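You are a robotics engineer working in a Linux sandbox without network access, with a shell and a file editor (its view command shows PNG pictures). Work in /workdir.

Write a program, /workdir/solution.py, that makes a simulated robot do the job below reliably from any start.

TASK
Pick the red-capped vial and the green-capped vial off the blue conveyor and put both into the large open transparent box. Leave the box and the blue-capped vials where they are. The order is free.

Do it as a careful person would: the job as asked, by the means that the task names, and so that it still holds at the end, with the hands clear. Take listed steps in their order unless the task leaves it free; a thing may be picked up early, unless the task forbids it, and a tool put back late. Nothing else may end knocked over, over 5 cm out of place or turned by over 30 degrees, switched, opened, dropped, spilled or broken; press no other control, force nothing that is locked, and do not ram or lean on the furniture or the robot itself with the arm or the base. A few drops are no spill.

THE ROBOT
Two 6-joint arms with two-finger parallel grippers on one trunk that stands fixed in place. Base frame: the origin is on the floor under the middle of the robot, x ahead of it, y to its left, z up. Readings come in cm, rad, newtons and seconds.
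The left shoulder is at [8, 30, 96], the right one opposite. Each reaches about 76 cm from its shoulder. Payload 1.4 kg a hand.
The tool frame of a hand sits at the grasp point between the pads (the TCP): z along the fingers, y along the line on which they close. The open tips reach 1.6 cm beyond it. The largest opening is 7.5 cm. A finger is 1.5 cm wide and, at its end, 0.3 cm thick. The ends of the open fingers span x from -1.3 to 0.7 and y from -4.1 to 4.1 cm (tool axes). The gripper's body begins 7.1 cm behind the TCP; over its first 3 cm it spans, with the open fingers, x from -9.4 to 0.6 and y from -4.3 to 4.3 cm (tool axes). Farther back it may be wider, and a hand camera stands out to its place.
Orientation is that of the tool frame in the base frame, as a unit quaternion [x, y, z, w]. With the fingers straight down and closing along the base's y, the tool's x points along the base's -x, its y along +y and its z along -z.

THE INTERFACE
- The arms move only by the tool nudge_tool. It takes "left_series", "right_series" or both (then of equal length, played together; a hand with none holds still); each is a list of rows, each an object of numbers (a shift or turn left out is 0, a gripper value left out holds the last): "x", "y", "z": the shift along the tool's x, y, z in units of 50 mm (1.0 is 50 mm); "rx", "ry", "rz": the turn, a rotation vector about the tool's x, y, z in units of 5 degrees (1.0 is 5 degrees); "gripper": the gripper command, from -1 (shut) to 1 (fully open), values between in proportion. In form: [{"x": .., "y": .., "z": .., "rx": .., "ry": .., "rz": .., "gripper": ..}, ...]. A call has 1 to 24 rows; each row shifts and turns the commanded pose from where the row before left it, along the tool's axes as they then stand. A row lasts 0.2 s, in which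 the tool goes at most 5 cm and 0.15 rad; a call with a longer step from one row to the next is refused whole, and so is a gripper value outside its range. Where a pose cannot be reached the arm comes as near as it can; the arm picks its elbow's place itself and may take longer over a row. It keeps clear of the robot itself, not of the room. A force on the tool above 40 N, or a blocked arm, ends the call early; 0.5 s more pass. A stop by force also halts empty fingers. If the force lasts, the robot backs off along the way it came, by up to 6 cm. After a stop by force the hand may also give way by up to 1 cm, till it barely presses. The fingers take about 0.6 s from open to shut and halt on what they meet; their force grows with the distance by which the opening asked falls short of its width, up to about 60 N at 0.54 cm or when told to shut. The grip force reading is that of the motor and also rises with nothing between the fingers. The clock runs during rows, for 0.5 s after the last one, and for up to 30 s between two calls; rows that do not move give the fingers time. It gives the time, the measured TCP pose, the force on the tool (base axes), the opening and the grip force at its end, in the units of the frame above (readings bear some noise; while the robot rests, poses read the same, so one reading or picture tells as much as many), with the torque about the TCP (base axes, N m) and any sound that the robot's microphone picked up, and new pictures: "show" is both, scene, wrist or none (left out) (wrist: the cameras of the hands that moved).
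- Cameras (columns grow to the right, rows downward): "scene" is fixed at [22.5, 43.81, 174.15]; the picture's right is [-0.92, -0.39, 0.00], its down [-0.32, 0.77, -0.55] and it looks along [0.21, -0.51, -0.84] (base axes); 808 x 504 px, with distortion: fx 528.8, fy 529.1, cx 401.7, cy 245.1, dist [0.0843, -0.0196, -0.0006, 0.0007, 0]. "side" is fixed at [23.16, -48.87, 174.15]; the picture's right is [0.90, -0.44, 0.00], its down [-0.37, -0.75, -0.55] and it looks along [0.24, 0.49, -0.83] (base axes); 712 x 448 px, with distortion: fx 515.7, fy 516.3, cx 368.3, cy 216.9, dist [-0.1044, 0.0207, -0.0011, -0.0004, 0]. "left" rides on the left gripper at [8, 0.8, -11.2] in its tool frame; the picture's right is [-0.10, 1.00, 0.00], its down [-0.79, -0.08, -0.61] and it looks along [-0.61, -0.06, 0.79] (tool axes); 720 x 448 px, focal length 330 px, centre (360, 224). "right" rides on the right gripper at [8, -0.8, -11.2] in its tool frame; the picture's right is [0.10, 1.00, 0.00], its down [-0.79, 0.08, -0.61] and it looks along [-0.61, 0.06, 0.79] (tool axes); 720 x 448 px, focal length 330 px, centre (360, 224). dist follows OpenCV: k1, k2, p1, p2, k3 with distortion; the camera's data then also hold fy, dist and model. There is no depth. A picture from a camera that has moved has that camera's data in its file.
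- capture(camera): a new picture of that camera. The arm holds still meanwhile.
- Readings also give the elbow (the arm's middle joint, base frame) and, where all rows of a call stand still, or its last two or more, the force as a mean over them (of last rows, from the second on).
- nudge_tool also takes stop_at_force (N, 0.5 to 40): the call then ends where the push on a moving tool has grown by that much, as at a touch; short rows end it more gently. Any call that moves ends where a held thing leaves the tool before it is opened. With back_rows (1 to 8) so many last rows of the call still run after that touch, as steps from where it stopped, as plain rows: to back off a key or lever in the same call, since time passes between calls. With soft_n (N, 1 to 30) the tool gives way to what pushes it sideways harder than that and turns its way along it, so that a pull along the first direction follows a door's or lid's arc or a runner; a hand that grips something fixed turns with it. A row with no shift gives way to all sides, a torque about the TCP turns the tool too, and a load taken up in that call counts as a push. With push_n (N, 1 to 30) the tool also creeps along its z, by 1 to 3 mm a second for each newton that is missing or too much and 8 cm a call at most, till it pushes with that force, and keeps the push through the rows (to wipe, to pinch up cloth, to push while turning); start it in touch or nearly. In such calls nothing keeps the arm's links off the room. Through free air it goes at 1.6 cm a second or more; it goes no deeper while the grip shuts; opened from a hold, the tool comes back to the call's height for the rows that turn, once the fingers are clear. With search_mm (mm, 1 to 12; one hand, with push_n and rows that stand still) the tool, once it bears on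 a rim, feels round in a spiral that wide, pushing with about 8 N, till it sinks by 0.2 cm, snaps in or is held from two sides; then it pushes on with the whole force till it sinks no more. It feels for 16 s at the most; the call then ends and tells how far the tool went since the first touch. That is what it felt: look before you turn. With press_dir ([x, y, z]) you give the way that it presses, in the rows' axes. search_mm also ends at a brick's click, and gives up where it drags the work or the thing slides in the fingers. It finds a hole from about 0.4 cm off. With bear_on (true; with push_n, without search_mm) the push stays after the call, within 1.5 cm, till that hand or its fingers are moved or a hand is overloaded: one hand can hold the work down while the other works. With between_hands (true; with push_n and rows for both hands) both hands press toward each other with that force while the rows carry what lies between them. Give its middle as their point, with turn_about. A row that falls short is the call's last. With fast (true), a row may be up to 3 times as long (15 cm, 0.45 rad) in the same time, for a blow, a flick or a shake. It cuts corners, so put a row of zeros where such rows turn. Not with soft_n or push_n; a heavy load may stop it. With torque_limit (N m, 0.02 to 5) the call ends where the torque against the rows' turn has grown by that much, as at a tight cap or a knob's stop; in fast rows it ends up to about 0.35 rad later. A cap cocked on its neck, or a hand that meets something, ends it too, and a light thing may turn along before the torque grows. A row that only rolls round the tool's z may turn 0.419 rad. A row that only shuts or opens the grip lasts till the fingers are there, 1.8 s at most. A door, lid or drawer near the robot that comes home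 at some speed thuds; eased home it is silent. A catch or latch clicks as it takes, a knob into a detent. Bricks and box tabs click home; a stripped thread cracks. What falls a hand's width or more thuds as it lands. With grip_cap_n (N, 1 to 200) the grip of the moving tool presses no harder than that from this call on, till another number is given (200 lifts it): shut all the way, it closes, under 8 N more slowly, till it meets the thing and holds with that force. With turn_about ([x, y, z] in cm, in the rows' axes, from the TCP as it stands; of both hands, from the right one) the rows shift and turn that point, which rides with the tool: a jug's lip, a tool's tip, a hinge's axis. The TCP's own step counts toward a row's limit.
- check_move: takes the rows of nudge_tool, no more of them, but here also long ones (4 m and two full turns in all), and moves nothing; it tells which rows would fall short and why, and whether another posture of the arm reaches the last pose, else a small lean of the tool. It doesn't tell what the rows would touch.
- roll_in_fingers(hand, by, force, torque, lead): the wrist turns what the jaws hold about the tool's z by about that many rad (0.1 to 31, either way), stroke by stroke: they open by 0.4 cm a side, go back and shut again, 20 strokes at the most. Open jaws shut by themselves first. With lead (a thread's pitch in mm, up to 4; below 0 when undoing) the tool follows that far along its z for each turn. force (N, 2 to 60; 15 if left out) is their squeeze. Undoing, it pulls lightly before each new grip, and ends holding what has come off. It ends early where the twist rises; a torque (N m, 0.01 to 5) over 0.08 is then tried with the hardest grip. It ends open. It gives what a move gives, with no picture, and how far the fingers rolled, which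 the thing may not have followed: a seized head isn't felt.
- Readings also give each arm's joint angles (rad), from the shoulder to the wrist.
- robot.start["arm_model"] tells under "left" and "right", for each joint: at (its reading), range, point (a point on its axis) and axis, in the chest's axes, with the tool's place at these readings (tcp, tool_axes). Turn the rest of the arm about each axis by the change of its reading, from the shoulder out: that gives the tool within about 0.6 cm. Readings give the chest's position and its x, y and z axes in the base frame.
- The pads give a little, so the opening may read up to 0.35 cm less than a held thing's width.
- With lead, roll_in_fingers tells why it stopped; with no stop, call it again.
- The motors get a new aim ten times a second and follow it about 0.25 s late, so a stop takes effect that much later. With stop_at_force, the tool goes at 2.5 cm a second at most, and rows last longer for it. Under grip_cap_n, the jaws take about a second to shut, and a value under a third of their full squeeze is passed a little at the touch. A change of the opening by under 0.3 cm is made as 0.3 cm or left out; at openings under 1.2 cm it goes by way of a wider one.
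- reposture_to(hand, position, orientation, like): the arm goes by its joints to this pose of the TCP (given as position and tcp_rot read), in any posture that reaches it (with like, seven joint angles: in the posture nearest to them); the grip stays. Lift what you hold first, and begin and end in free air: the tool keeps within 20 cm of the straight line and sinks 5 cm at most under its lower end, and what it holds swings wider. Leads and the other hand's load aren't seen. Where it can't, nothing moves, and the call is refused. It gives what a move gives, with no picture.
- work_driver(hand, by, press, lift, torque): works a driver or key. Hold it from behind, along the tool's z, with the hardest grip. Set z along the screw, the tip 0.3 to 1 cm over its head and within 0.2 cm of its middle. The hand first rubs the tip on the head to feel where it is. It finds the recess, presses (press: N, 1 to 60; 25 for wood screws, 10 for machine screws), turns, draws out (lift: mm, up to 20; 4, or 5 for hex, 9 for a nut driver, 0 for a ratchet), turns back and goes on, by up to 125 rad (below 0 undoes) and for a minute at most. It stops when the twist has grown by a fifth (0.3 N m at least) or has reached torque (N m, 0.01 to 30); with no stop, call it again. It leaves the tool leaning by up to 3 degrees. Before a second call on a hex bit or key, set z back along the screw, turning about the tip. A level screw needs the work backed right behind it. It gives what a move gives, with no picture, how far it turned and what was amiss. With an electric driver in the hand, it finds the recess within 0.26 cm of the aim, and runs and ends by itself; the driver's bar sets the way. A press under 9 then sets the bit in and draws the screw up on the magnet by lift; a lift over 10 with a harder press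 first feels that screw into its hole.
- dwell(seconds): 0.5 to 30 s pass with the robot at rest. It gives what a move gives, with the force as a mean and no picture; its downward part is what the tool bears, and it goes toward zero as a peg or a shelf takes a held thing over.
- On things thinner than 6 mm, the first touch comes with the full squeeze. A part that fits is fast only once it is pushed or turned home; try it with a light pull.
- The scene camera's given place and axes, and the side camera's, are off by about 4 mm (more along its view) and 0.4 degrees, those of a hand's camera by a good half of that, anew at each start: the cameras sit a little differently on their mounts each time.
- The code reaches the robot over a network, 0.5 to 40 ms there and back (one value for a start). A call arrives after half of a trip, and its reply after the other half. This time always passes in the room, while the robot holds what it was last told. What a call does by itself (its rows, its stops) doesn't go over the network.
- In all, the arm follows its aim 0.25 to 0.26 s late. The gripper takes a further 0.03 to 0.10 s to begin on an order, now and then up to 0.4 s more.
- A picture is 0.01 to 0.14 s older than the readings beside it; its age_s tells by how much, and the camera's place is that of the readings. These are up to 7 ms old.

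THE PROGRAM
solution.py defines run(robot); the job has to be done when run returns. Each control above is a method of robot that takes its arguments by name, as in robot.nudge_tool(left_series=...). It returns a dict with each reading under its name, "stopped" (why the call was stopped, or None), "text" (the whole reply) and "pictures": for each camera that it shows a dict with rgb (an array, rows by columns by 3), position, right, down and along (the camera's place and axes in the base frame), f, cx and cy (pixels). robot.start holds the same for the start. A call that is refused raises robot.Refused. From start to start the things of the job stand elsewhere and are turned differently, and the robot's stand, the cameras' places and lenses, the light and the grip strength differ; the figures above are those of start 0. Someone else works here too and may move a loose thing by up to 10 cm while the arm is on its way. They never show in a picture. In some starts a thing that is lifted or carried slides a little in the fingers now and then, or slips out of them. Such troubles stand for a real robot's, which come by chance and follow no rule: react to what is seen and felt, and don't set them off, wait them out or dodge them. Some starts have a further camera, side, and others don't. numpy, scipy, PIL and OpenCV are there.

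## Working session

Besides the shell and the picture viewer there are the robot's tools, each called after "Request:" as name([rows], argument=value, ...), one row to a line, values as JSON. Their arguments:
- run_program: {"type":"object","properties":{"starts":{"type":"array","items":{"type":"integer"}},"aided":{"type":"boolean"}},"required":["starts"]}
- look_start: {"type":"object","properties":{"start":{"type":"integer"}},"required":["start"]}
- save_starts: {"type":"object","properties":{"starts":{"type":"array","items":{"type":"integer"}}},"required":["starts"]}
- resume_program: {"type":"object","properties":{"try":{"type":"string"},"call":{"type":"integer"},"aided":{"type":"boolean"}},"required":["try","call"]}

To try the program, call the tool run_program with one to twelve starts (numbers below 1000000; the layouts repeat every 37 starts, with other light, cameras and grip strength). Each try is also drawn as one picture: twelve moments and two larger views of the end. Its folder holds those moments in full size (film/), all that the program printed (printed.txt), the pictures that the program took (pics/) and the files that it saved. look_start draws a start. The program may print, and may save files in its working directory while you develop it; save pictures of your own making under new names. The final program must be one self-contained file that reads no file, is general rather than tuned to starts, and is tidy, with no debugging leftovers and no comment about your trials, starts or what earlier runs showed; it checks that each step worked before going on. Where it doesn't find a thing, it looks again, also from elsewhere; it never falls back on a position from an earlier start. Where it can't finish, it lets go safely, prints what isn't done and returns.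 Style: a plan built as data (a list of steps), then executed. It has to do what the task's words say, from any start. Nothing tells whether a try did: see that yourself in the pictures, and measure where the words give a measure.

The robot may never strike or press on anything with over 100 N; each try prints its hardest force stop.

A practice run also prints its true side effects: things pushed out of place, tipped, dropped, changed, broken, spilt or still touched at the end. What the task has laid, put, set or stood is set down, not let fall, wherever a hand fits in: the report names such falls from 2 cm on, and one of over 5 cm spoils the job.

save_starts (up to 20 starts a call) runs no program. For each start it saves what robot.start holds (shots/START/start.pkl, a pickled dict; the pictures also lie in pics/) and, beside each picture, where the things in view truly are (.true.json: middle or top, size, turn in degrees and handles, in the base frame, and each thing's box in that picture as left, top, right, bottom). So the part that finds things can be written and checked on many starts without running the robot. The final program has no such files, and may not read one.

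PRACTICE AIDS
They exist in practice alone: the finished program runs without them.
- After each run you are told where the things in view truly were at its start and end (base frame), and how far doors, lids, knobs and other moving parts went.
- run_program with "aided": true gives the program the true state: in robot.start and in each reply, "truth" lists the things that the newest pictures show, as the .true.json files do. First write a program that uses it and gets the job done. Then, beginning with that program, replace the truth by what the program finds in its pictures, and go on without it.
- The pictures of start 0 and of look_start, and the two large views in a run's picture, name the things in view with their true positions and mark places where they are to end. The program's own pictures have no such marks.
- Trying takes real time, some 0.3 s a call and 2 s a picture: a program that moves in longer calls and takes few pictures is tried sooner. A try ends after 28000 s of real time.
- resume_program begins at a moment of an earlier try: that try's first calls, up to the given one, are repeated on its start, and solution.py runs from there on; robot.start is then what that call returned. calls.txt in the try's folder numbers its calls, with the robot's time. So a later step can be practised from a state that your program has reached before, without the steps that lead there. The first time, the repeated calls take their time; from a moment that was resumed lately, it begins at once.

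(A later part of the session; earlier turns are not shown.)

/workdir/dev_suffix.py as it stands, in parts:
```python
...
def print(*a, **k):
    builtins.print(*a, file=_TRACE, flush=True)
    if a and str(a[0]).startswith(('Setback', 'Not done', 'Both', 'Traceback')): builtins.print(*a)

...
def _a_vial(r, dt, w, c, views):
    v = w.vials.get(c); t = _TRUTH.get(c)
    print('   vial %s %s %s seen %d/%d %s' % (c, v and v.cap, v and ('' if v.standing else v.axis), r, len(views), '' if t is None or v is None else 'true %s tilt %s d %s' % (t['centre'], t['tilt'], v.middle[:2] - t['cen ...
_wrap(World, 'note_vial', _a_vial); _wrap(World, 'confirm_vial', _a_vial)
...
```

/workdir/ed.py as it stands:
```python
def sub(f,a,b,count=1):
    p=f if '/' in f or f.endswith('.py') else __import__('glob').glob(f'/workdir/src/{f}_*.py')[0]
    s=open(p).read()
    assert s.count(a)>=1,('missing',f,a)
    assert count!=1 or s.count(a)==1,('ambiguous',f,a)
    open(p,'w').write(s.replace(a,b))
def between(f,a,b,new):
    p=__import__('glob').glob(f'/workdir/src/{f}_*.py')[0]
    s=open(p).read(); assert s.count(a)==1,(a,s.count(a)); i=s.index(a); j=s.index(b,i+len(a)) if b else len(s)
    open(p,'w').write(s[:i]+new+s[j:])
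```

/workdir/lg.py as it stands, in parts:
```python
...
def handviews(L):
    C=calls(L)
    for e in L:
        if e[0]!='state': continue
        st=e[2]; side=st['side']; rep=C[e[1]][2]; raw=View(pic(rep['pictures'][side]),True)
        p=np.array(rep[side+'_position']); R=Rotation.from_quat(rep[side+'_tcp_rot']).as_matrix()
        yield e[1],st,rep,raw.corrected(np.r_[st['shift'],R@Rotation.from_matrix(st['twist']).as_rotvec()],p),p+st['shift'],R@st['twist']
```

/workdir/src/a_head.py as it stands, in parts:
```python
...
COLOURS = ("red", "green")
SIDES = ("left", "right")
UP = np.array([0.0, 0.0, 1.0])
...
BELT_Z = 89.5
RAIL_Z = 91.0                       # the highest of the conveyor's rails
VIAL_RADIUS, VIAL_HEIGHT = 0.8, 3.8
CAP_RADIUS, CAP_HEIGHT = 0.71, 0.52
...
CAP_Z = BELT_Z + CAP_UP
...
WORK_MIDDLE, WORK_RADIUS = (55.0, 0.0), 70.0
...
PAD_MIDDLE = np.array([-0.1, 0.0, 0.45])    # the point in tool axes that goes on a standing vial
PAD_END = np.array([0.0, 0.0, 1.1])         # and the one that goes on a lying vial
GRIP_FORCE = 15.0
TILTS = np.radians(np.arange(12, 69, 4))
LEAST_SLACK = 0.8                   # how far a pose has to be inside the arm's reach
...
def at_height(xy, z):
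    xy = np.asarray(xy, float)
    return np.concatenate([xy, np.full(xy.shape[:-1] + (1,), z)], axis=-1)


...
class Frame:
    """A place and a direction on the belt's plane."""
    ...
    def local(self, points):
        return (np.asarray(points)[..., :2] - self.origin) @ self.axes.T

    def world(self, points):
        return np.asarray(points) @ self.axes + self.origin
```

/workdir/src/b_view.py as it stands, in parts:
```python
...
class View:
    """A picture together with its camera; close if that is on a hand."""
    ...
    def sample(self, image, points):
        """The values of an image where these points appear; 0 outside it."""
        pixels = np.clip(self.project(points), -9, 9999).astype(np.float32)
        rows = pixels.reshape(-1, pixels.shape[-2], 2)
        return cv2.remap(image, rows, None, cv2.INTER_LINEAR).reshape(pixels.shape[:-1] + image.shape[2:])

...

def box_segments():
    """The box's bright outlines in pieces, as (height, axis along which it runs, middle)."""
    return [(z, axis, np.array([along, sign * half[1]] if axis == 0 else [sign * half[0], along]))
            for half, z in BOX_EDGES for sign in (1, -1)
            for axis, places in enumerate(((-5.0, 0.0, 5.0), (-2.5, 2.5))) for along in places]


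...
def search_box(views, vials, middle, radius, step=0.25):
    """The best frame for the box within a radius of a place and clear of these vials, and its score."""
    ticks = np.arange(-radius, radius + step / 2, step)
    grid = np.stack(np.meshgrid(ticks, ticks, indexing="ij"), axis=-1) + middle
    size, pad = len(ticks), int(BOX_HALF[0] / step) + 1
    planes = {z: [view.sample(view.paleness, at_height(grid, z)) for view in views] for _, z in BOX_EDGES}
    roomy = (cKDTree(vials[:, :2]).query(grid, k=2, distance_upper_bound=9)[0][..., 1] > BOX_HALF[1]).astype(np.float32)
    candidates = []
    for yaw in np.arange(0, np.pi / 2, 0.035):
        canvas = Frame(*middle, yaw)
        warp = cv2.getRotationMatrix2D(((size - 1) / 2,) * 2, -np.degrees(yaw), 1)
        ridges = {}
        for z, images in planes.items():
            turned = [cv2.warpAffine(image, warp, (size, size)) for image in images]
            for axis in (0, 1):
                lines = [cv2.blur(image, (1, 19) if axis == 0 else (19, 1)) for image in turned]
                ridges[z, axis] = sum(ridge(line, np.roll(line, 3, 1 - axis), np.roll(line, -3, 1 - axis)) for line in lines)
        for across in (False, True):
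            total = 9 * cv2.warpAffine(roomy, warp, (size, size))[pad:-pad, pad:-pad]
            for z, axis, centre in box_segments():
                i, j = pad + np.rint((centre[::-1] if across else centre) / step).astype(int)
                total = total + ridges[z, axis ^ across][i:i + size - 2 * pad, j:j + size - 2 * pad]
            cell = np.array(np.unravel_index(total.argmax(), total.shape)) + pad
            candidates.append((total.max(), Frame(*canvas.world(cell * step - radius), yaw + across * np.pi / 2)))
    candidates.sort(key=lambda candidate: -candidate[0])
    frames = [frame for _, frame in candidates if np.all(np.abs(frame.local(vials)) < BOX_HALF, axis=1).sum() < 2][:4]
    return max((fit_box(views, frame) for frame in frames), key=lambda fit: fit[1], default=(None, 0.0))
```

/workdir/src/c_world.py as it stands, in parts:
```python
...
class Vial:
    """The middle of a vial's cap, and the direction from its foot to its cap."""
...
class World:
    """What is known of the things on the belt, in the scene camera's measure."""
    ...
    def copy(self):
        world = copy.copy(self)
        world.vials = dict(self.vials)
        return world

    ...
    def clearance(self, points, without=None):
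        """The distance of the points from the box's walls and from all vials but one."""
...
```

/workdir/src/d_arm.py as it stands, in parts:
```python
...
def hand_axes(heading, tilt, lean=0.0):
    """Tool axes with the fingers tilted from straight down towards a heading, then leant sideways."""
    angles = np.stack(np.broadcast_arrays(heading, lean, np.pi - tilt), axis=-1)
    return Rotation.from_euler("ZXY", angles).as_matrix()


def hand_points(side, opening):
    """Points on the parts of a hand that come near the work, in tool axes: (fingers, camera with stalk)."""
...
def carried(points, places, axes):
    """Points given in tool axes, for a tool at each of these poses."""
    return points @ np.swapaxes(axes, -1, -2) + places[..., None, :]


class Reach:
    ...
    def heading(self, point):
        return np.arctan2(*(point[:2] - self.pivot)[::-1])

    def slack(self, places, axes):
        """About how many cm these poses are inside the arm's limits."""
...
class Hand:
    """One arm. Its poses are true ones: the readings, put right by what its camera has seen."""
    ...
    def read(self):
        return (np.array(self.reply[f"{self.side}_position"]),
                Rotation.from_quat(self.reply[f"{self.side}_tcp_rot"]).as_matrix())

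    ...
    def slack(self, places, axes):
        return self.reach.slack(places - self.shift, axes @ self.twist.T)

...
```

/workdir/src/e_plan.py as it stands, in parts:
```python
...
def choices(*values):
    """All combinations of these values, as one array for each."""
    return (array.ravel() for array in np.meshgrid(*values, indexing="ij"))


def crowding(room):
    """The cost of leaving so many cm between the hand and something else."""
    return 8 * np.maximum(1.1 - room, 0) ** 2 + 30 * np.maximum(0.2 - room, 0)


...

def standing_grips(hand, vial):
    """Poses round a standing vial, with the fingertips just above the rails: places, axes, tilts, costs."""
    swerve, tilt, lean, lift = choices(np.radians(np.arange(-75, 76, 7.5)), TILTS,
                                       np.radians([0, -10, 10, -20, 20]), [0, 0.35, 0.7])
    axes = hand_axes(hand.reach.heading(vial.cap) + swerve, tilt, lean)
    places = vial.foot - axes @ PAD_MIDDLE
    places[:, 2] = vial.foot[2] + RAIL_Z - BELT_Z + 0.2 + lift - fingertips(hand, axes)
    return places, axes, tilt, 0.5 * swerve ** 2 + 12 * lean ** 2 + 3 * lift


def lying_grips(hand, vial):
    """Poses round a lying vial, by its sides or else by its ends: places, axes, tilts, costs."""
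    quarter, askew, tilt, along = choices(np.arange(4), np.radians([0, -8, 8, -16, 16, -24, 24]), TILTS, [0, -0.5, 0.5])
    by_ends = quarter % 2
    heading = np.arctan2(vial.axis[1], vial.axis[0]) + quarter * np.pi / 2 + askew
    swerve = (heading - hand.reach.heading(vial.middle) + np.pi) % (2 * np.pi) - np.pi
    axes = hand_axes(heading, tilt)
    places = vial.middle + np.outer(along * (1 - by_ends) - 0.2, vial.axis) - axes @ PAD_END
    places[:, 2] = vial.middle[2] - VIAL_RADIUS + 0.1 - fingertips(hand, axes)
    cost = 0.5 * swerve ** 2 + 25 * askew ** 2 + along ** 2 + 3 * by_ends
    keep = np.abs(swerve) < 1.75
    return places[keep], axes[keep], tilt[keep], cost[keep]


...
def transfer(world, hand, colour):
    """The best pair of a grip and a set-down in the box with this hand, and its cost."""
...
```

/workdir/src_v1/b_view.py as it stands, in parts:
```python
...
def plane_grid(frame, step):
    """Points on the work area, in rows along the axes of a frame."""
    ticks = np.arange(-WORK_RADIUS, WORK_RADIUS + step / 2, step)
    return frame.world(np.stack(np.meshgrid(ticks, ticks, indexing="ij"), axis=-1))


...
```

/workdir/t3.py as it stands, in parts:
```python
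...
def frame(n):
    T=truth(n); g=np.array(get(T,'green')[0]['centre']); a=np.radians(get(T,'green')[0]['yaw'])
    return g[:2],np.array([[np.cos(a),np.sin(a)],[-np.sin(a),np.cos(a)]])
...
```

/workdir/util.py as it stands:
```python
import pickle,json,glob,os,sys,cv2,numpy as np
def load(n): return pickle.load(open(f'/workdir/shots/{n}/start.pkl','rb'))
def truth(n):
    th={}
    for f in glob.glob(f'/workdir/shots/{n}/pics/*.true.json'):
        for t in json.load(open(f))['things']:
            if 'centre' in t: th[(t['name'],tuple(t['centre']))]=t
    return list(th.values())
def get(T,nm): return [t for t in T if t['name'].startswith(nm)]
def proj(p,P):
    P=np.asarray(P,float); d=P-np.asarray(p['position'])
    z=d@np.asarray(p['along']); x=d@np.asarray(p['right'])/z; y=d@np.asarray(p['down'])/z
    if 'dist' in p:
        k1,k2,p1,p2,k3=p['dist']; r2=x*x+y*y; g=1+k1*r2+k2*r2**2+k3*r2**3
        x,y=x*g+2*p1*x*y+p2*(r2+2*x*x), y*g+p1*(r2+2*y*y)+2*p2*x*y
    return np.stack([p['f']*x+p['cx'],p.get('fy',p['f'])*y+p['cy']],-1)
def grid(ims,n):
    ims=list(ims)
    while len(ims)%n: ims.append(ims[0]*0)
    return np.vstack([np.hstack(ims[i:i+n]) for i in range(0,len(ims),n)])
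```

View /workdir/v/show.png

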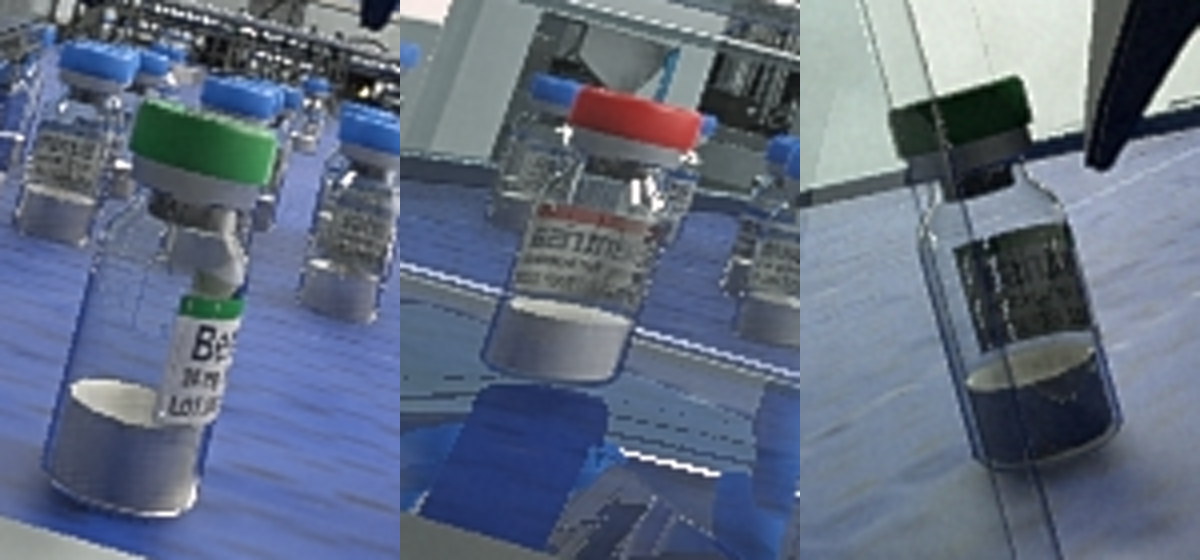

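```bash
cd /workdir && cat t3.py | head -20; python - <<'E'
from lg import *
from t3 import frame
s=load(15); g,A=frame(15)
ims=[]
us=np.arange(-32,22,0.08); vs=np.arange(-22,40,0.08)
for cam in ('scene','side'):
    v=View(s['pictures'][cam]); P=np.stack(np.meshgrid(vs,us),-1)
    W=at_height(np.c_[P[...,1].ravel(),P[...,0].ravel()]@A+g,BELT_Z).reshape(P.shape[:2]+(3,))
    im=v.sample(v.rgb,W).astype(np.uint8)[:,:,::-1].copy()
    for k in range(-30,22,10): cv2.putText(im,str(k),(0,int((k+32)/.08)),0,.4,(0,255,255),1); cv2.line(im,(25,int((k+32)/.08)),(35,int((k+32)/.08)),(0,255,255))
    for k in range(-20,40,10): cv2.putText(im,str(k),(int((k+22)/.08),12),0,.4,(0,255,255),1); cv2.line(im,(int((k+22)/.08),15),(int((k+22)/.08),25),(0,255,255))
    ims.append(im)
cv2.imwrite('v/show.png',np.hstack(ims)); print(g,A)
E
```

```text
from util import *; from vis0 import *
def frame(n):
    T=truth(n); g=np.array(get(T,'green')[0]['centre']); a=np.radians(get(T,'green')[0]['yaw'])
    return g[:2],np.array([[np.cos(a),np.sin(a)],[-np.sin(a),np.cos(a)]])
def fixedcams():
    cams=[]
    bl=np.load('blues.npy'); bl=bl[(bl[:,0]>5)&(bl[:,0]<30)]
    for n in range(37):
        s=load(n);T=truth(n); g,A=frame(n)
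        M=np.c_[np.vstack([get(T,'red')[0]['centre'][:2],g,bl@A+g]),np.full(len(bl)+2,CAP_Z)]; cols=['red','green']+['blue']*len(bl)
        for cn in ['scene','side']:
            c=Cam(s['pictures'][cn]); B={k:blobs(c.rgb,k) for k in set(cols)}; pts=[];obs=[]
            for P,k in zip(M,cols):
                if len(B[k])==0: continue
                d=np.linalg.norm(B[k][:,:2]-c.proj(P),axis=1)
                if d.min()<8: pts.append(P);obs.append(B[k][d.argmin(),:2])
            pts=np.array(pts);obs=np.array(obs)
            r=least_squares(lambda x:np.r_[(c.moved(x).proj(pts)-obs).ravel()/.5,x[:3]/.4,x[3:]/.007],np.zeros(6),loss='cauchy')
            cams.append((n,c.moved(r.x)))
    return cams
[ 72.1 -12.7] [[ 0.71  0.71]
 [-0.71  0.71]]
```

View /workdir/v/show.png

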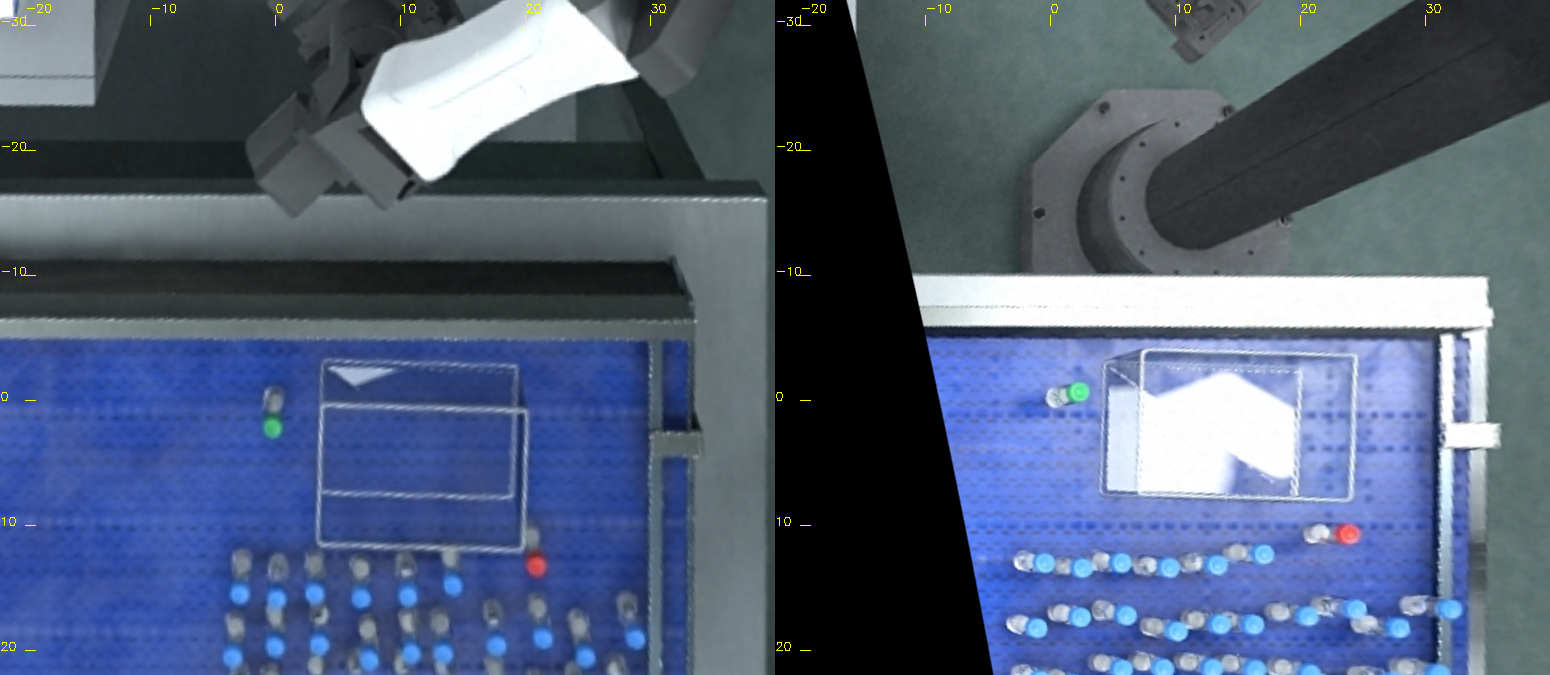

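```bash
cd /workdir && python - <<'E'
from ed import *
sub('a','''RAIL_Z = 91.0                       # the highest of the conveyor's rails
''','''RAIL_Z, RAIL_WIDTH = 91.0, 4.0      # the frame round the belt
LEDGE_Z = 85.0                      # nothing beside the frame is higher
''')
sub('b','''def box_segments():''','''def plane_grid(middle, radius, step):
    ticks = np.arange(-radius, radius + step / 2, step)
    return np.stack(np.meshgrid(ticks, ticks, indexing="ij"), axis=-1) + middle


def find_belt(views, step=0.5):
    """The frame and the half sizes of the rectangle round the largest field of belt colour; None if there is none."""
    grid = plane_grid(WORK_MIDDLE, WORK_RADIUS, step)
    blue = np.any([view.sample(view.blueness, at_height(grid, BELT_Z)) > 0.4 for view in views], axis=0)
    disc = cv2.getStructuringElement(cv2.MORPH_ELLIPSE, (9, 9))
    labels, count = ndimage.label(cv2.morphologyEx(blue.astype(np.uint8), cv2.MORPH_OPEN, disc))
    if not count:
        return None
    field = grid[labels == 1 + np.bincount(labels.ravel())[1:].argmax()]
    middle, size, angle = cv2.minAreaRect(field.astype(np.float32))
    return Frame(*middle, np.radians(angle)), np.array(size) / 2


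def box_segments():''')
sub('b','''    ticks = np.arange(-radius, radius + step / 2, step)
    grid = np.stack(np.meshgrid(ticks, ticks, indexing="ij"), axis=-1) + middle
    size, pad = len(ticks), int''','''    grid = plane_grid(middle, radius, step)
    size, pad = len(grid), int''')
E
cat > e9.py <<'E'
from lg import *
from t3 import frame
def rep(tag,n,views):
    g,A=frame(n%37); f,h=find_belt(views)
    out=[]
    for u,v,d in ((-5,5,(-1,0)),(-5,25,(-1,0)),(-5,-15,(-1,0)),(0,30,(0,1)),(20,30,(0,1))):
        ts=np.arange(-20,20,.05); P=(np.array([u,v])+np.outer(ts,d))@A+g; ins=np.all(abs(f.local(P))<h,axis=1)
        out.append(ts[ins].max() if ins.any() else -99)
    return '%s %s %s'%(tag,np.array(out).round(1),h.round(0))
for n in range(37):
    s=load(n); vs=[View(s['pictures'][c]) for c in ('scene','side')]
    print(n,rep('both',n,vs),'|',rep('scene',n,vs[:1]),'|',rep('side',n,vs[1:]))
E
python e9.py
```

```text
0 both [0.1 0.1 0.1 3.4 3.4] [47. 31.] | scene [-0.3 -0.3 -0.3 -0.8 -0.8] [34. 28.] | side [ 0.1  0.1  0.1 -0.1 -0.1] [47. 28.]
1 both [0.5 0.5 0.5 4.2 4.2] [53. 32.] | scene [-1.2 -1.  -1.3  0.4  0.5] [52. 28.] | side [ 0.5  0.5  0.5 -1.1 -1.1] [46. 29.]
2 both [2.9 3.1 2.7 3.4 3.6] [39. 31.] | scene [ -1.1  -7.2   4.9 -12.2  -3.3] [19. 30.] | side [-0.3 -0.2 -0.5  3.5  3.6] [37. 29.]
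3 both [1.2 1.2 1.2 3.5 3.5] [26. 31.] | scene [ 0.5  0.5  0.5 -0.7 -0.7] [26. 28.] | side [1.2 1.2 1.2 0.3 0.3] [15. 28.]
4 both [ 1.6  1.6  1.6 -0.  -0. ] [38. 30.] | scene [-0.2 -0.2 -0.2 -1.8 -1.8] [37. 28.] | side [ 1.6  1.6  1.6 -0.  -0. ] [14. 28.]
5 both [1.2 1.2 1.2 1.  1. ] [49. 28.] | scene [-0.3 -0.3 -0.3  1.   1. ] [48. 28.] | side [ -3.1 -99.    0.9 -99.  -99. ] [ 8. 17.]
6 both [0.5 0.5 0.5 4.2 4.2] [53. 31.] | scene [ 0.5  0.5  0.5 -0.4 -0.4] [31. 28.] | side [-0.5 -0.5 -0.5  1.4  1.4] [53. 29.]
7 both [0.2 0.2 0.2 4.2 4.2] [53. 31.] | scene [ 0.2  0.2  0.2 -1.1 -1.1] [40. 28.] | side [-0.4 -0.3 -0.6  1.2  1.4] [53. 28.]
8 both [2.6 2.8 2.4 3.7 3.9] [54. 31.] | scene [-0.9 -0.9 -0.9  1.7  1.7] [53. 29.] | side [2.6 2.8 2.4 0.  0.2] [18. 28.]
9 both [1.3 1.3 1.3 1.7 1.7] [43. 25.] | scene [-0.5 -0.5 -0.5  1.   1. ] [42. 24.] | side [ 16.8   4.6 -99.    3.5  20. ] [33. 17.]
10 both [2.6 2.6 2.6 2.8 2.8] [31. 30.] | scene [  2.6   2.6   2.6  -0.4 -99. ] [12. 28.] | side [  2.3   0.3 -99.    5.6   3.5] [29. 23.]
11 both [1.3 1.3 1.3 3.4 3.4] [31. 30.] | scene [  0.   -0.7 -99.    2.6   1.9] [30. 21.] | side [ 1.3  1.3  1.3 -0.1 -0.1] [14. 28.]
12 both [1.1 1.  1.2 2.4 2.3] [32. 30.] | scene [ -0.1  -0.1 -99.    2.    2. ] [31. 21.] | side [ 0.9  0.9  0.9 -0.4 -0.4] [28. 28.]
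13 both [0.9 1.  0.8 0.3 0.4] [53. 28.] | scene [  1.1   1.4   0.7  -0.4 -99. ] [13. 28.] | side [-0.4 -0.3 -0.5  0.3  0.4] [53. 28.]
14 both [0.2 0.2 0.2 0.3 0.3] [29. 28.] | scene [-0.2 -0.2 -0.2 -0.  -0. ] [29. 28.] | side [ 13.6  -9.9 -99.   -9.2   7.8] [33. 13.]
15 both [0.6 0.6 0.6 3.4 3.4] [43. 30.] | scene [-0.1 -0.1 -0.1 -0.1 -0.1] [43. 28.] | side [-99 -99 -99 -99 -99] [17. 18.]
16 both [-0.1  0.3 -0.4  3.3  3.6] [45. 30.] | scene [-15.1 -99.   -4.3 -99.   -6.8] [15. 31.] | side [-0.9 -0.9 -0.9  1.4  1.4] [44. 28.]
17 both [0.9 0.6 1.2 3.7 3.4] [53. 31.] | scene [ 0.9  0.9  0.9 -1.9 -1.9] [33. 29.] | side [-0.1 -0.1 -0.1 -0.1 -0.1] [53. 28.]
18 both [-0.1 -0.1 -0.1  3.4  3.4] [45. 30.] | scene [-0.5 -0.5 -0.5 -0.8 -0.8] [45. 28.] | side [-0.1 -0.1 -0.1  1.3  1.3] [43. 27.]
19 both [1.2 1.2 1.2 3.5 3.5] [54. 30.] | scene [  1.2   1.2 -99.   -0.  -99. ] [12. 22.] | side [-1.6 -1.6 -1.6  1.4  1.4] [52. 28.]
20 both [1.  1.2 0.8 0.4 0.6] [30. 29.] | scene [ 1.   1.2  0.8 -0.   0.2] [18. 28.] | side [  0.6   0.9 -99.    0.3   0.6] [30. 20.]
21 both [2.3 2.3 2.3 0.3 0.3] [33. 28.] | scene [  2.2   2.    2.4   0.3 -99. ] [13. 28.] | side [  0.6   0.8 -99.   -0.1   0.1] [33. 20.]
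22 both [1. 1. 1. 4. 4.] [20. 31.] | scene [-1. -1. -1.  2.  2.] [18. 28.] | side [ 1.  1.  1. -0. -0.] [20. 28.]
23 both [ 2.7  2.9  2.4 -0.   0.2] [42. 28.] | scene [  2.7   2.7   2.7  -0.1 -99. ] [12. 28.] | side [ 0.2  0.2  0.2 -0.1 -0.1] [40. 28.]
24 both [1.3 1.3 1.3 0.6 0.6] [42. 28.] | scene [ 1.3  1.3  1.3 -0.1 -0.1] [20. 28.] | side [  5.8 -14.6  -5.3 -14.4   5.2] [43. 23.]
25 both [0.7 0.9 0.6 0.  0.1] [46. 29.] | scene [ 0.2  0.2  0.2 -0.  -0. ] [46. 28.] | side [ 0.9  0.9  0.9 -0.7 -0.7] [29. 28.]
26 both [0.9 0.9 0.9 3.9 3.9] [53. 31.] | scene [ 0.9  0.9  0.9 -1.4 -1.4] [41. 28.] | side [-0.1 -0.  -0.2  0.7  0.8] [53. 28.]
27 both [-0.6 -0.6 -0.6  3.4  3.4] [54. 31.] | scene [-1.  -1.  -1.  -1.2 -1.2] [43. 29.] | side [-0.6 -0.6 -0.6 -0.1 -0.1] [54. 28.]
28 both [0.2 0.2 0.2 0.3 0.3] [53. 30.] | scene [ 0.2  0.2  0.2 -1.1 -1.1] [41. 28.] | side [-0.9 -0.9 -0.9 -0.  -0. ] [53. 28.]
29 both [0.3 0.2 0.5 4.1 3.9] [53. 31.] | scene [  6.8 -99.   -3.2 -12.8  -2.8] [54. 23.] | side [ 0.2  0.2  0.2 -1.1 -1.1] [37. 28.]
30 both [-0.2 -0.4 -0.1  4.   3.8] [49. 31.] | scene [-0.3 -0.5 -0.  -0.7 -1. ] [37. 28.] | side [-0.9 -0.9 -0.9 -0.  -0. ] [49. 28.]
31 both [ 1.6  1.6  1.6 -0.  -0. ] [53. 29.] | scene [ 2.1  1.3  2.9  0.2 -0.6] [13. 28.] | side [-1.3 -1.3 -1.3 -0.  -0. ] [51. 29.]
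32 both [0.2 0.2 0.2 3.9 3.9] [44. 31.] | scene [-0.5 -0.5 -0.5 -0.4 -0.4] [40. 28.] | side [ 0.2  0.2  0.2 -1.1 -1.1] [44. 29.]
33 both [0.9 0.9 0.9 1.7 1.7] [30. 30.] | scene [ -3.3  -3.3 -99.    1.7   1.7] [27. 19.] | side [ 0.9  0.9  0.9 -2.6 -2.6] [24. 28.]
34 both [2.5 2.1 3.  4.7 4.2] [54. 31.] | scene [  2.    2.  -99.    1.3   1.3] [14. 21.] | side [-0.7 -0.8 -0.5  0.3  0.2] [53. 29.]
35 both [-0.1 -0.1 -0.1  3.8  3.8] [50. 31.] | scene [-2.3 -2.3 -2.2 -0.1 -0.2] [49. 29.] | side [-0.1 -0.1 -0.1 -1.2 -1.2] [42. 28.]
36 both [-0.5 -0.5 -0.5  3.8  3.8] [50. 31.] | scene [-0.6 -0.7 -0.4 -1.1 -1.2] [33. 29.] | side [-1.2 -1.2 -1.2  0.6  0.6] [50. 28.]
```

```bash
cd /workdir && python - <<'E'
from ed import *
between('e','def standing_grips(','def lying_grips','''def standing_grips(hand, vial):
    """Poses round a standing vial, the pads reaching well down its body: places, axes, tilts, costs."""
    swerve, tilt, lean, lift = choices(np.radians(np.arange(-75, 76, 7.5)), TILTS,
                                       np.radians([0, -10, 10, -20, 20]), [0, 0.25, 0.5])
    axes = hand_axes(hand.reach.heading(vial.cap) + swerve, tilt, lean)
    overlap = np.min((PAD_CORNER - PAD_MIDDLE)[::2] / np.abs(axes[:, 2, ::2]), axis=1)
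    places = vial.foot + np.outer(GRIP_HEIGHT + lift + overlap, UP) - axes @ PAD_MIDDLE
    return places, axes, tilt, 0.5 * swerve ** 2 + 12 * lean ** 2 + 2 * lift + 4 * lift ** 2


''')
sub('a','''GRIP_FORCE = 15.0
''','''PAD_CORNER = np.array([0.7, 0.0, 1.55])
GRIP_HEIGHT = 2.0                   # above a standing vial's foot, down to which the pads cover it
GRIP_FORCE = 15.0
''')
E
cat > e10.py <<'E'
from util import *
exec(''.join(open(f'src/{f}.py').read() for f in ['a_head','b_view','c_world','d_arm','e_plan']))
from t3 import frame
np.set_printoptions(linewidth=200,suppress=True,precision=2)
BL=np.load('blues.npy'); BL=BL[BL[:,0]>5]
class Rb: pass
def desc(w,h,s,c):
    e=Rotation.from_matrix(s.axes).as_euler('ZXY',degrees=True)
    f,cam=(carried(p,s.place,s.axes) for p in hand_points(h.side,s.opening)); uv=(cam[cam[:,2].argmin(),:2]-g)@A.T
    return 'sw%4.0f t%3.0f l%3.0f o%.1f z%.1f c%5.1f room %.2f %.2f cam %s %.1f slack %.1f'%(e[0]-np.degrees(h.reach.heading(s.place)),(180-e[2])%360,e[1],s.opening,s.place[2],s.cost,w.clearance(f,c).min(),w.clearance(cam,c).min(),uv.round(),cam[:,2].min(),h.slack(s.place,s.axes))
old=pose_costs
def new(world, hand, colour, places, axes, opening):
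    fingers, camera = (carried(points, places, axes) for points in hand_points(hand.side, opening))
    room = np.minimum(world.clearance(fingers, colour).min(axis=1), world.clearance(camera, colour).min(axis=1) - 0.2)
    uv=(camera[...,:2]-g)@A.T; out=np.maximum(-5-uv[...,0],uv[...,1]-30)
    floor=np.interp(out,[-3,-1.5,5,7],[BELT_Z+.3,RAIL_Z,RAIL_Z,85]); gap=(camera[...,2]-floor).min(axis=1)
    return crowding(room) - 0.1 * np.minimum(room, 2) + 0.5 * np.maximum(2 - hand.slack(places, axes), 0) ** 2+crowding(gap+.3)
for n in [int(a) for a in sys.argv[1:] if a.isdigit()]:
    r=Rb(); r.start=load(n); T=truth(n); g,A=frame(n%37); w=World(); w.blues=at_height(BL@A+g,CAP_Z)
    b=get(T,'transp')[0]; w.box=Frame(*b['centre'][:2],np.radians(b['yaw']))
    for c in COLOURS: w.vials[c]=Vial(at_height(get(T,c)[0]['centre'][:2],CAP_Z),UP)
    for c in COLOURS:
      for pose_costs in (old,new):
        cost,gp,dn,h=min((transfer(w,h,c)+(h,) for h in [Hand(r,s) for s in SIDES]),key=lambda o:o[0])
        if pose_costs is old and cost<0.6: break
        print(n,c[0],pose_costs.__name__[:3],h.side[0],desc(w,h,gp,c),'> %.1f'%dn.cost,flush=True)
E
python e10.py 1 5 15 16 21 23 28 32 36
```

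```text
1 g pos r sw  38 t 56 l-10 o2.3 z92.9 c 12.4 room 0.20 9.35 cam [-16.  -0.] 91.2 slack 0.8 > -0.0
1 g new r sw  38 t 64 l  0 o2.3 z92.7 c  5.1 room 0.60 9.77 cam [-16.  -2.] 88.9 slack 1.4 > 1.2
5 g pos r sw  53 t 48 l  0 o2.9 z92.8 c  1.7 room 0.73 9.77 cam [-12.  -7.] 93.2 slack 2.1 > -0.1
5 g new r sw  45 t 56 l  0 o2.9 z92.6 c  1.7 room 0.72 9.25 cam [-15.  -6.] 91.0 slack 4.4 > -0.1
15 r pos l sw -53 t 52 l 10 o3.8 z92.7 c  1.5 room 0.91 3.47 cam [17. 33.] 92.2 slack 1.0 > 1.0
15 r new l sw -53 t 52 l 10 o3.8 z92.7 c  1.5 room 0.91 3.47 cam [17. 33.] 92.2 slack 1.0 > 1.3
15 g pos r sw  23 t 56 l-10 o2.3 z92.9 c  9.5 room 0.39 8.39 cam [-16.   2.] 91.2 slack 1.1 > -0.0
15 g new r sw  30 t 64 l  0 o2.9 z92.5 c  1.4 room 0.76 9.25 cam [-16.  -2.] 88.6 slack 1.5 > 1.8
16 g pos r sw  38 t 56 l -0 o3.8 z92.6 c  1.6 room 0.98 9.31 cam [-16.  -3.] 91.0 slack 1.6 > 0.2
16 g new r sw  38 t 56 l -0 o3.8 z92.6 c  0.3 room 0.98 9.31 cam [-16.  -3.] 91.0 slack 1.6 > 0.2
21 g pos r sw  38 t 56 l-10 o2.3 z92.6 c 17.2 room 0.09 8.46 cam [-16.  -0.] 91.0 slack 0.9 > 0.2
21 g new r sw  38 t 64 l  0 o2.3 z92.5 c  8.1 room 0.25 8.85 cam [-16.  -2.] 88.6 slack 1.4 > 1.0
23 g pos r sw  45 t 52 l  0 o2.9 z92.7 c  1.0 room 1.04 10.07 cam [-13.  -6.] 92.2 slack 1.0 > -0.1
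23 g new r sw  45 t 56 l  0 o2.9 z92.6 c  0.5 room 1.07 10.11 cam [-15.  -7.] 91.0 slack 2.2 > 0.2
28 g pos r sw  30 t 52 l  0 o2.9 z92.7 c  0.8 room 0.89 9.26 cam [-14.  -1.] 92.2 slack 1.5 > -0.1
28 g new r sw  38 t 56 l  0 o3.8 z92.6 c  0.2 room 1.05 9.82 cam [-16.  -3.] 91.0 slack 1.5 > -0.0
32 r pos l sw -23 t 52 l  0 o3.8 z92.7 c -0.0 room 1.21 10.39 cam [ 9. 39.] 92.2 slack 5.5 > 1.7
32 r new r sw -23 t 52 l  0 o2.9 z92.7 c  2.0 room 0.63 8.92 cam [-4. 31.] 92.2 slack 2.6 > -0.1
32 g pos r sw   0 t 52 l 10 o3.8 z92.7 c  1.0 room 0.90 6.50 cam [-13.   7.] 91.9 slack 1.1 > -0.1
32 g new r sw  30 t 60 l  0 o3.8 z92.6 c  0.1 room 1.51 9.00 cam [-16.  -0.] 89.8 slack 1.6 > 0.2
36 g pos r sw -23 t 52 l 20 o3.8 z92.8 c  2.4 room 1.36 4.27 cam [-10.  10.] 91.6 slack 1.2 > -0.1
36 g new r sw  23 t 60 l  0 o3.8 z92.6 c  0.2 room 1.26 8.73 cam [-16.   0.] 89.8 slack 1.3 > 0.2
```

```bash
cd /workdir && python - <<'E'
from ed import *
sub('a','''RAIL_Z, RAIL_WIDTH = 91.0, 4.0      # the frame round the belt
LEDGE_Z = 85.0                      # nothing beside the frame is higher
''','''RAIL_Z = 91.0                       # the highest of the conveyor's rails
''')
between('b','def plane_grid(','def box_segments','')
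sub('b','''    grid = plane_grid(middle, radius, step)
''','''    ticks = np.arange(-radius, radius + step / 2, step)
    grid = np.stack(np.meshgrid(ticks, ticks, indexing="ij"), axis=-1) + middle
''')
E
cat > a10.py <<'E'
from lg import *
for d in sorted(glob.glob('runs/%s_start*'%sys.argv[1])):
    L=pickle.load(open(d+'/log.pkl','rb')); seq=[]; out=[]
    for e in L+[('state',0,dict(held=None))]:
        if e[0]!='state': continue
        h=e[2]['held']
        if h is not None: seq.append(h[0]@h[1])
        elif seq: out.append(np.array(seq[1:])-seq[1] if len(seq)>1 else np.zeros(1)); seq=[]
    print(d[5:],[o.round(1) if abs(o).max()>0.17 else round(float(abs(o).max()),2) for o in out])
E
python a10.py '00[789]'; awk '/LIFT/{p=1} /RELEASE/{exit} p' runs/009_start2013/trace.txt | grep "look\|hold" | cut -c1-170
```

```text
007_start1 [0.1, 0.05]
007_start10 [0.06, 0.06]
007_start11 [0.04, 0.06]
007_start15 [0.04, 0.02]
007_start3 [0.04, 0.0]
007_start7 [0.04, 0.03]
007_start8 [0.03, 0.03]
007_start9 [0.03, 0.02]
008_start16 [0.04, 0.02]
008_start17 [0.05, 0.09]
008_start19 [0.02, array([ 0. , -0. ,  0. ,  0. , -0. , -0.2])]
008_start20 [0.01, 0.08]
008_start21 [0.06, 0.07]
008_start22 [0.05, 0.02]
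008_start23 [0.04, array([ 0. , -0.3, -0.3, -0.3, -0.3, -0.3])]
008_start28 [0.02, 0.04]
008_start32 [0.04, array([ 0. , -0.2, -0.2, -0.2, -0.3, -0.2])]
008_start36 [0.04, 0.03]
009_start1012 [0.03, array([ 0. , -0. , -0. ,  0. , -0. , -0.3])]
009_start126 [0.06]
009_start2013 [0.02, 0.05]
009_start28 [0.05, 0.01]
009_start30014 [0.04, 0.05]
009_start40018 [0.03, 0.14]
009_start500024 [0.03, 0.02]
009_start77 [0.06, 0.06]
   look #30 l at [64.3  10.29 94.57] n=2 shift [ 0.45 -0.3  -0.59] twist [0.02 1.16 1.49] sd [0.07 0.1  0.06] w 1.41 F [-0.4, 0.0, -1.7] 0.3s
   hold [-0.33  0.    0.42] [-0.83  0.   -0.56] foot [65.06  9.99 91.13] [91.0, 95.1] 10 gf 12.5
   look #33 l at [63.97 10.22 99.96] n=6 shift [ 0.23 -0.31 -0.61] twist [-0.62  0.86  0.92] sd [0.11 0.13 0.07] w 1.41 F [1.2, -0.4, -1.1] 0.6s
   hold [-0.32  0.    0.43] [-0.83  0.   -0.56] foot [64.76  9.83 96.52] [96.4, 100.6] 10 gf 12.3
   look #40 l at [65.21  0.16 99.95] n=13 shift [ 0.1   0.6  -0.63] twist [-1.86  0.67  1.71] sd [0.09 0.07 0.06] w 1.41 F [4.7, -1.1, 1.1] 0.7s
   look #41 l at [65.24  0.24 99.93] n=12 shift [ 0.14  0.69 -0.64] twist [-1.49  0.58  1.84] sd [0.06 0.05 0.04] w 1.41 F [4.6, -1.3, 0.6] 0.5s
   hold [-0.32  0.    0.43] [-0.83  0.   -0.56] foot [65.9  -0.01 96.44] [96.5, 100.4] 3 gf 13.0
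   look #44 l at [65.19 -0.75 98.15] n=5 shift [ 0.17  0.87 -0.63] twist [-1.02  1.11  1.86] sd [0.07 0.06 0.05] w 1.41 F [5.4, -2.3, 2.0] 0.4s
   hold [-0.32  0.    0.43] [-0.83  0.   -0.56] foot [65.67 -1.04 94.64] [94.6, 98.5] 1 gf 12.9
   look #46 l at [65.15 -1.05 96.64] n=2 shift [ 0.15  0.91 -0.64] twist [-1.05  1.12  1.79] sd [0.07 0.07 0.05] w 1.41 F [6.8, -2.9, 1.3] 0.2s
   hold [-0.32  0.    0.43] [-0.83  0.   -0.56] foot [65.61 -1.32 93.13] [93.1, 96.9] 0 gf 12.8
   look #48 l at [65.06 -1.11 94.92] n=2 shift [ 0.13  0.9  -0.6 ] twist [-1.25  1.03  2.2 ] sd [0.07 0.08 0.07] w 1.41 F [4.2, -2.4, 0.0] 0.2s
   hold [-0.32  0.    0.43] [-0.83  0.   -0.56] foot [65.52 -1.34 91.4 ] [91.3, 95.1] 0 gf 13.0
```

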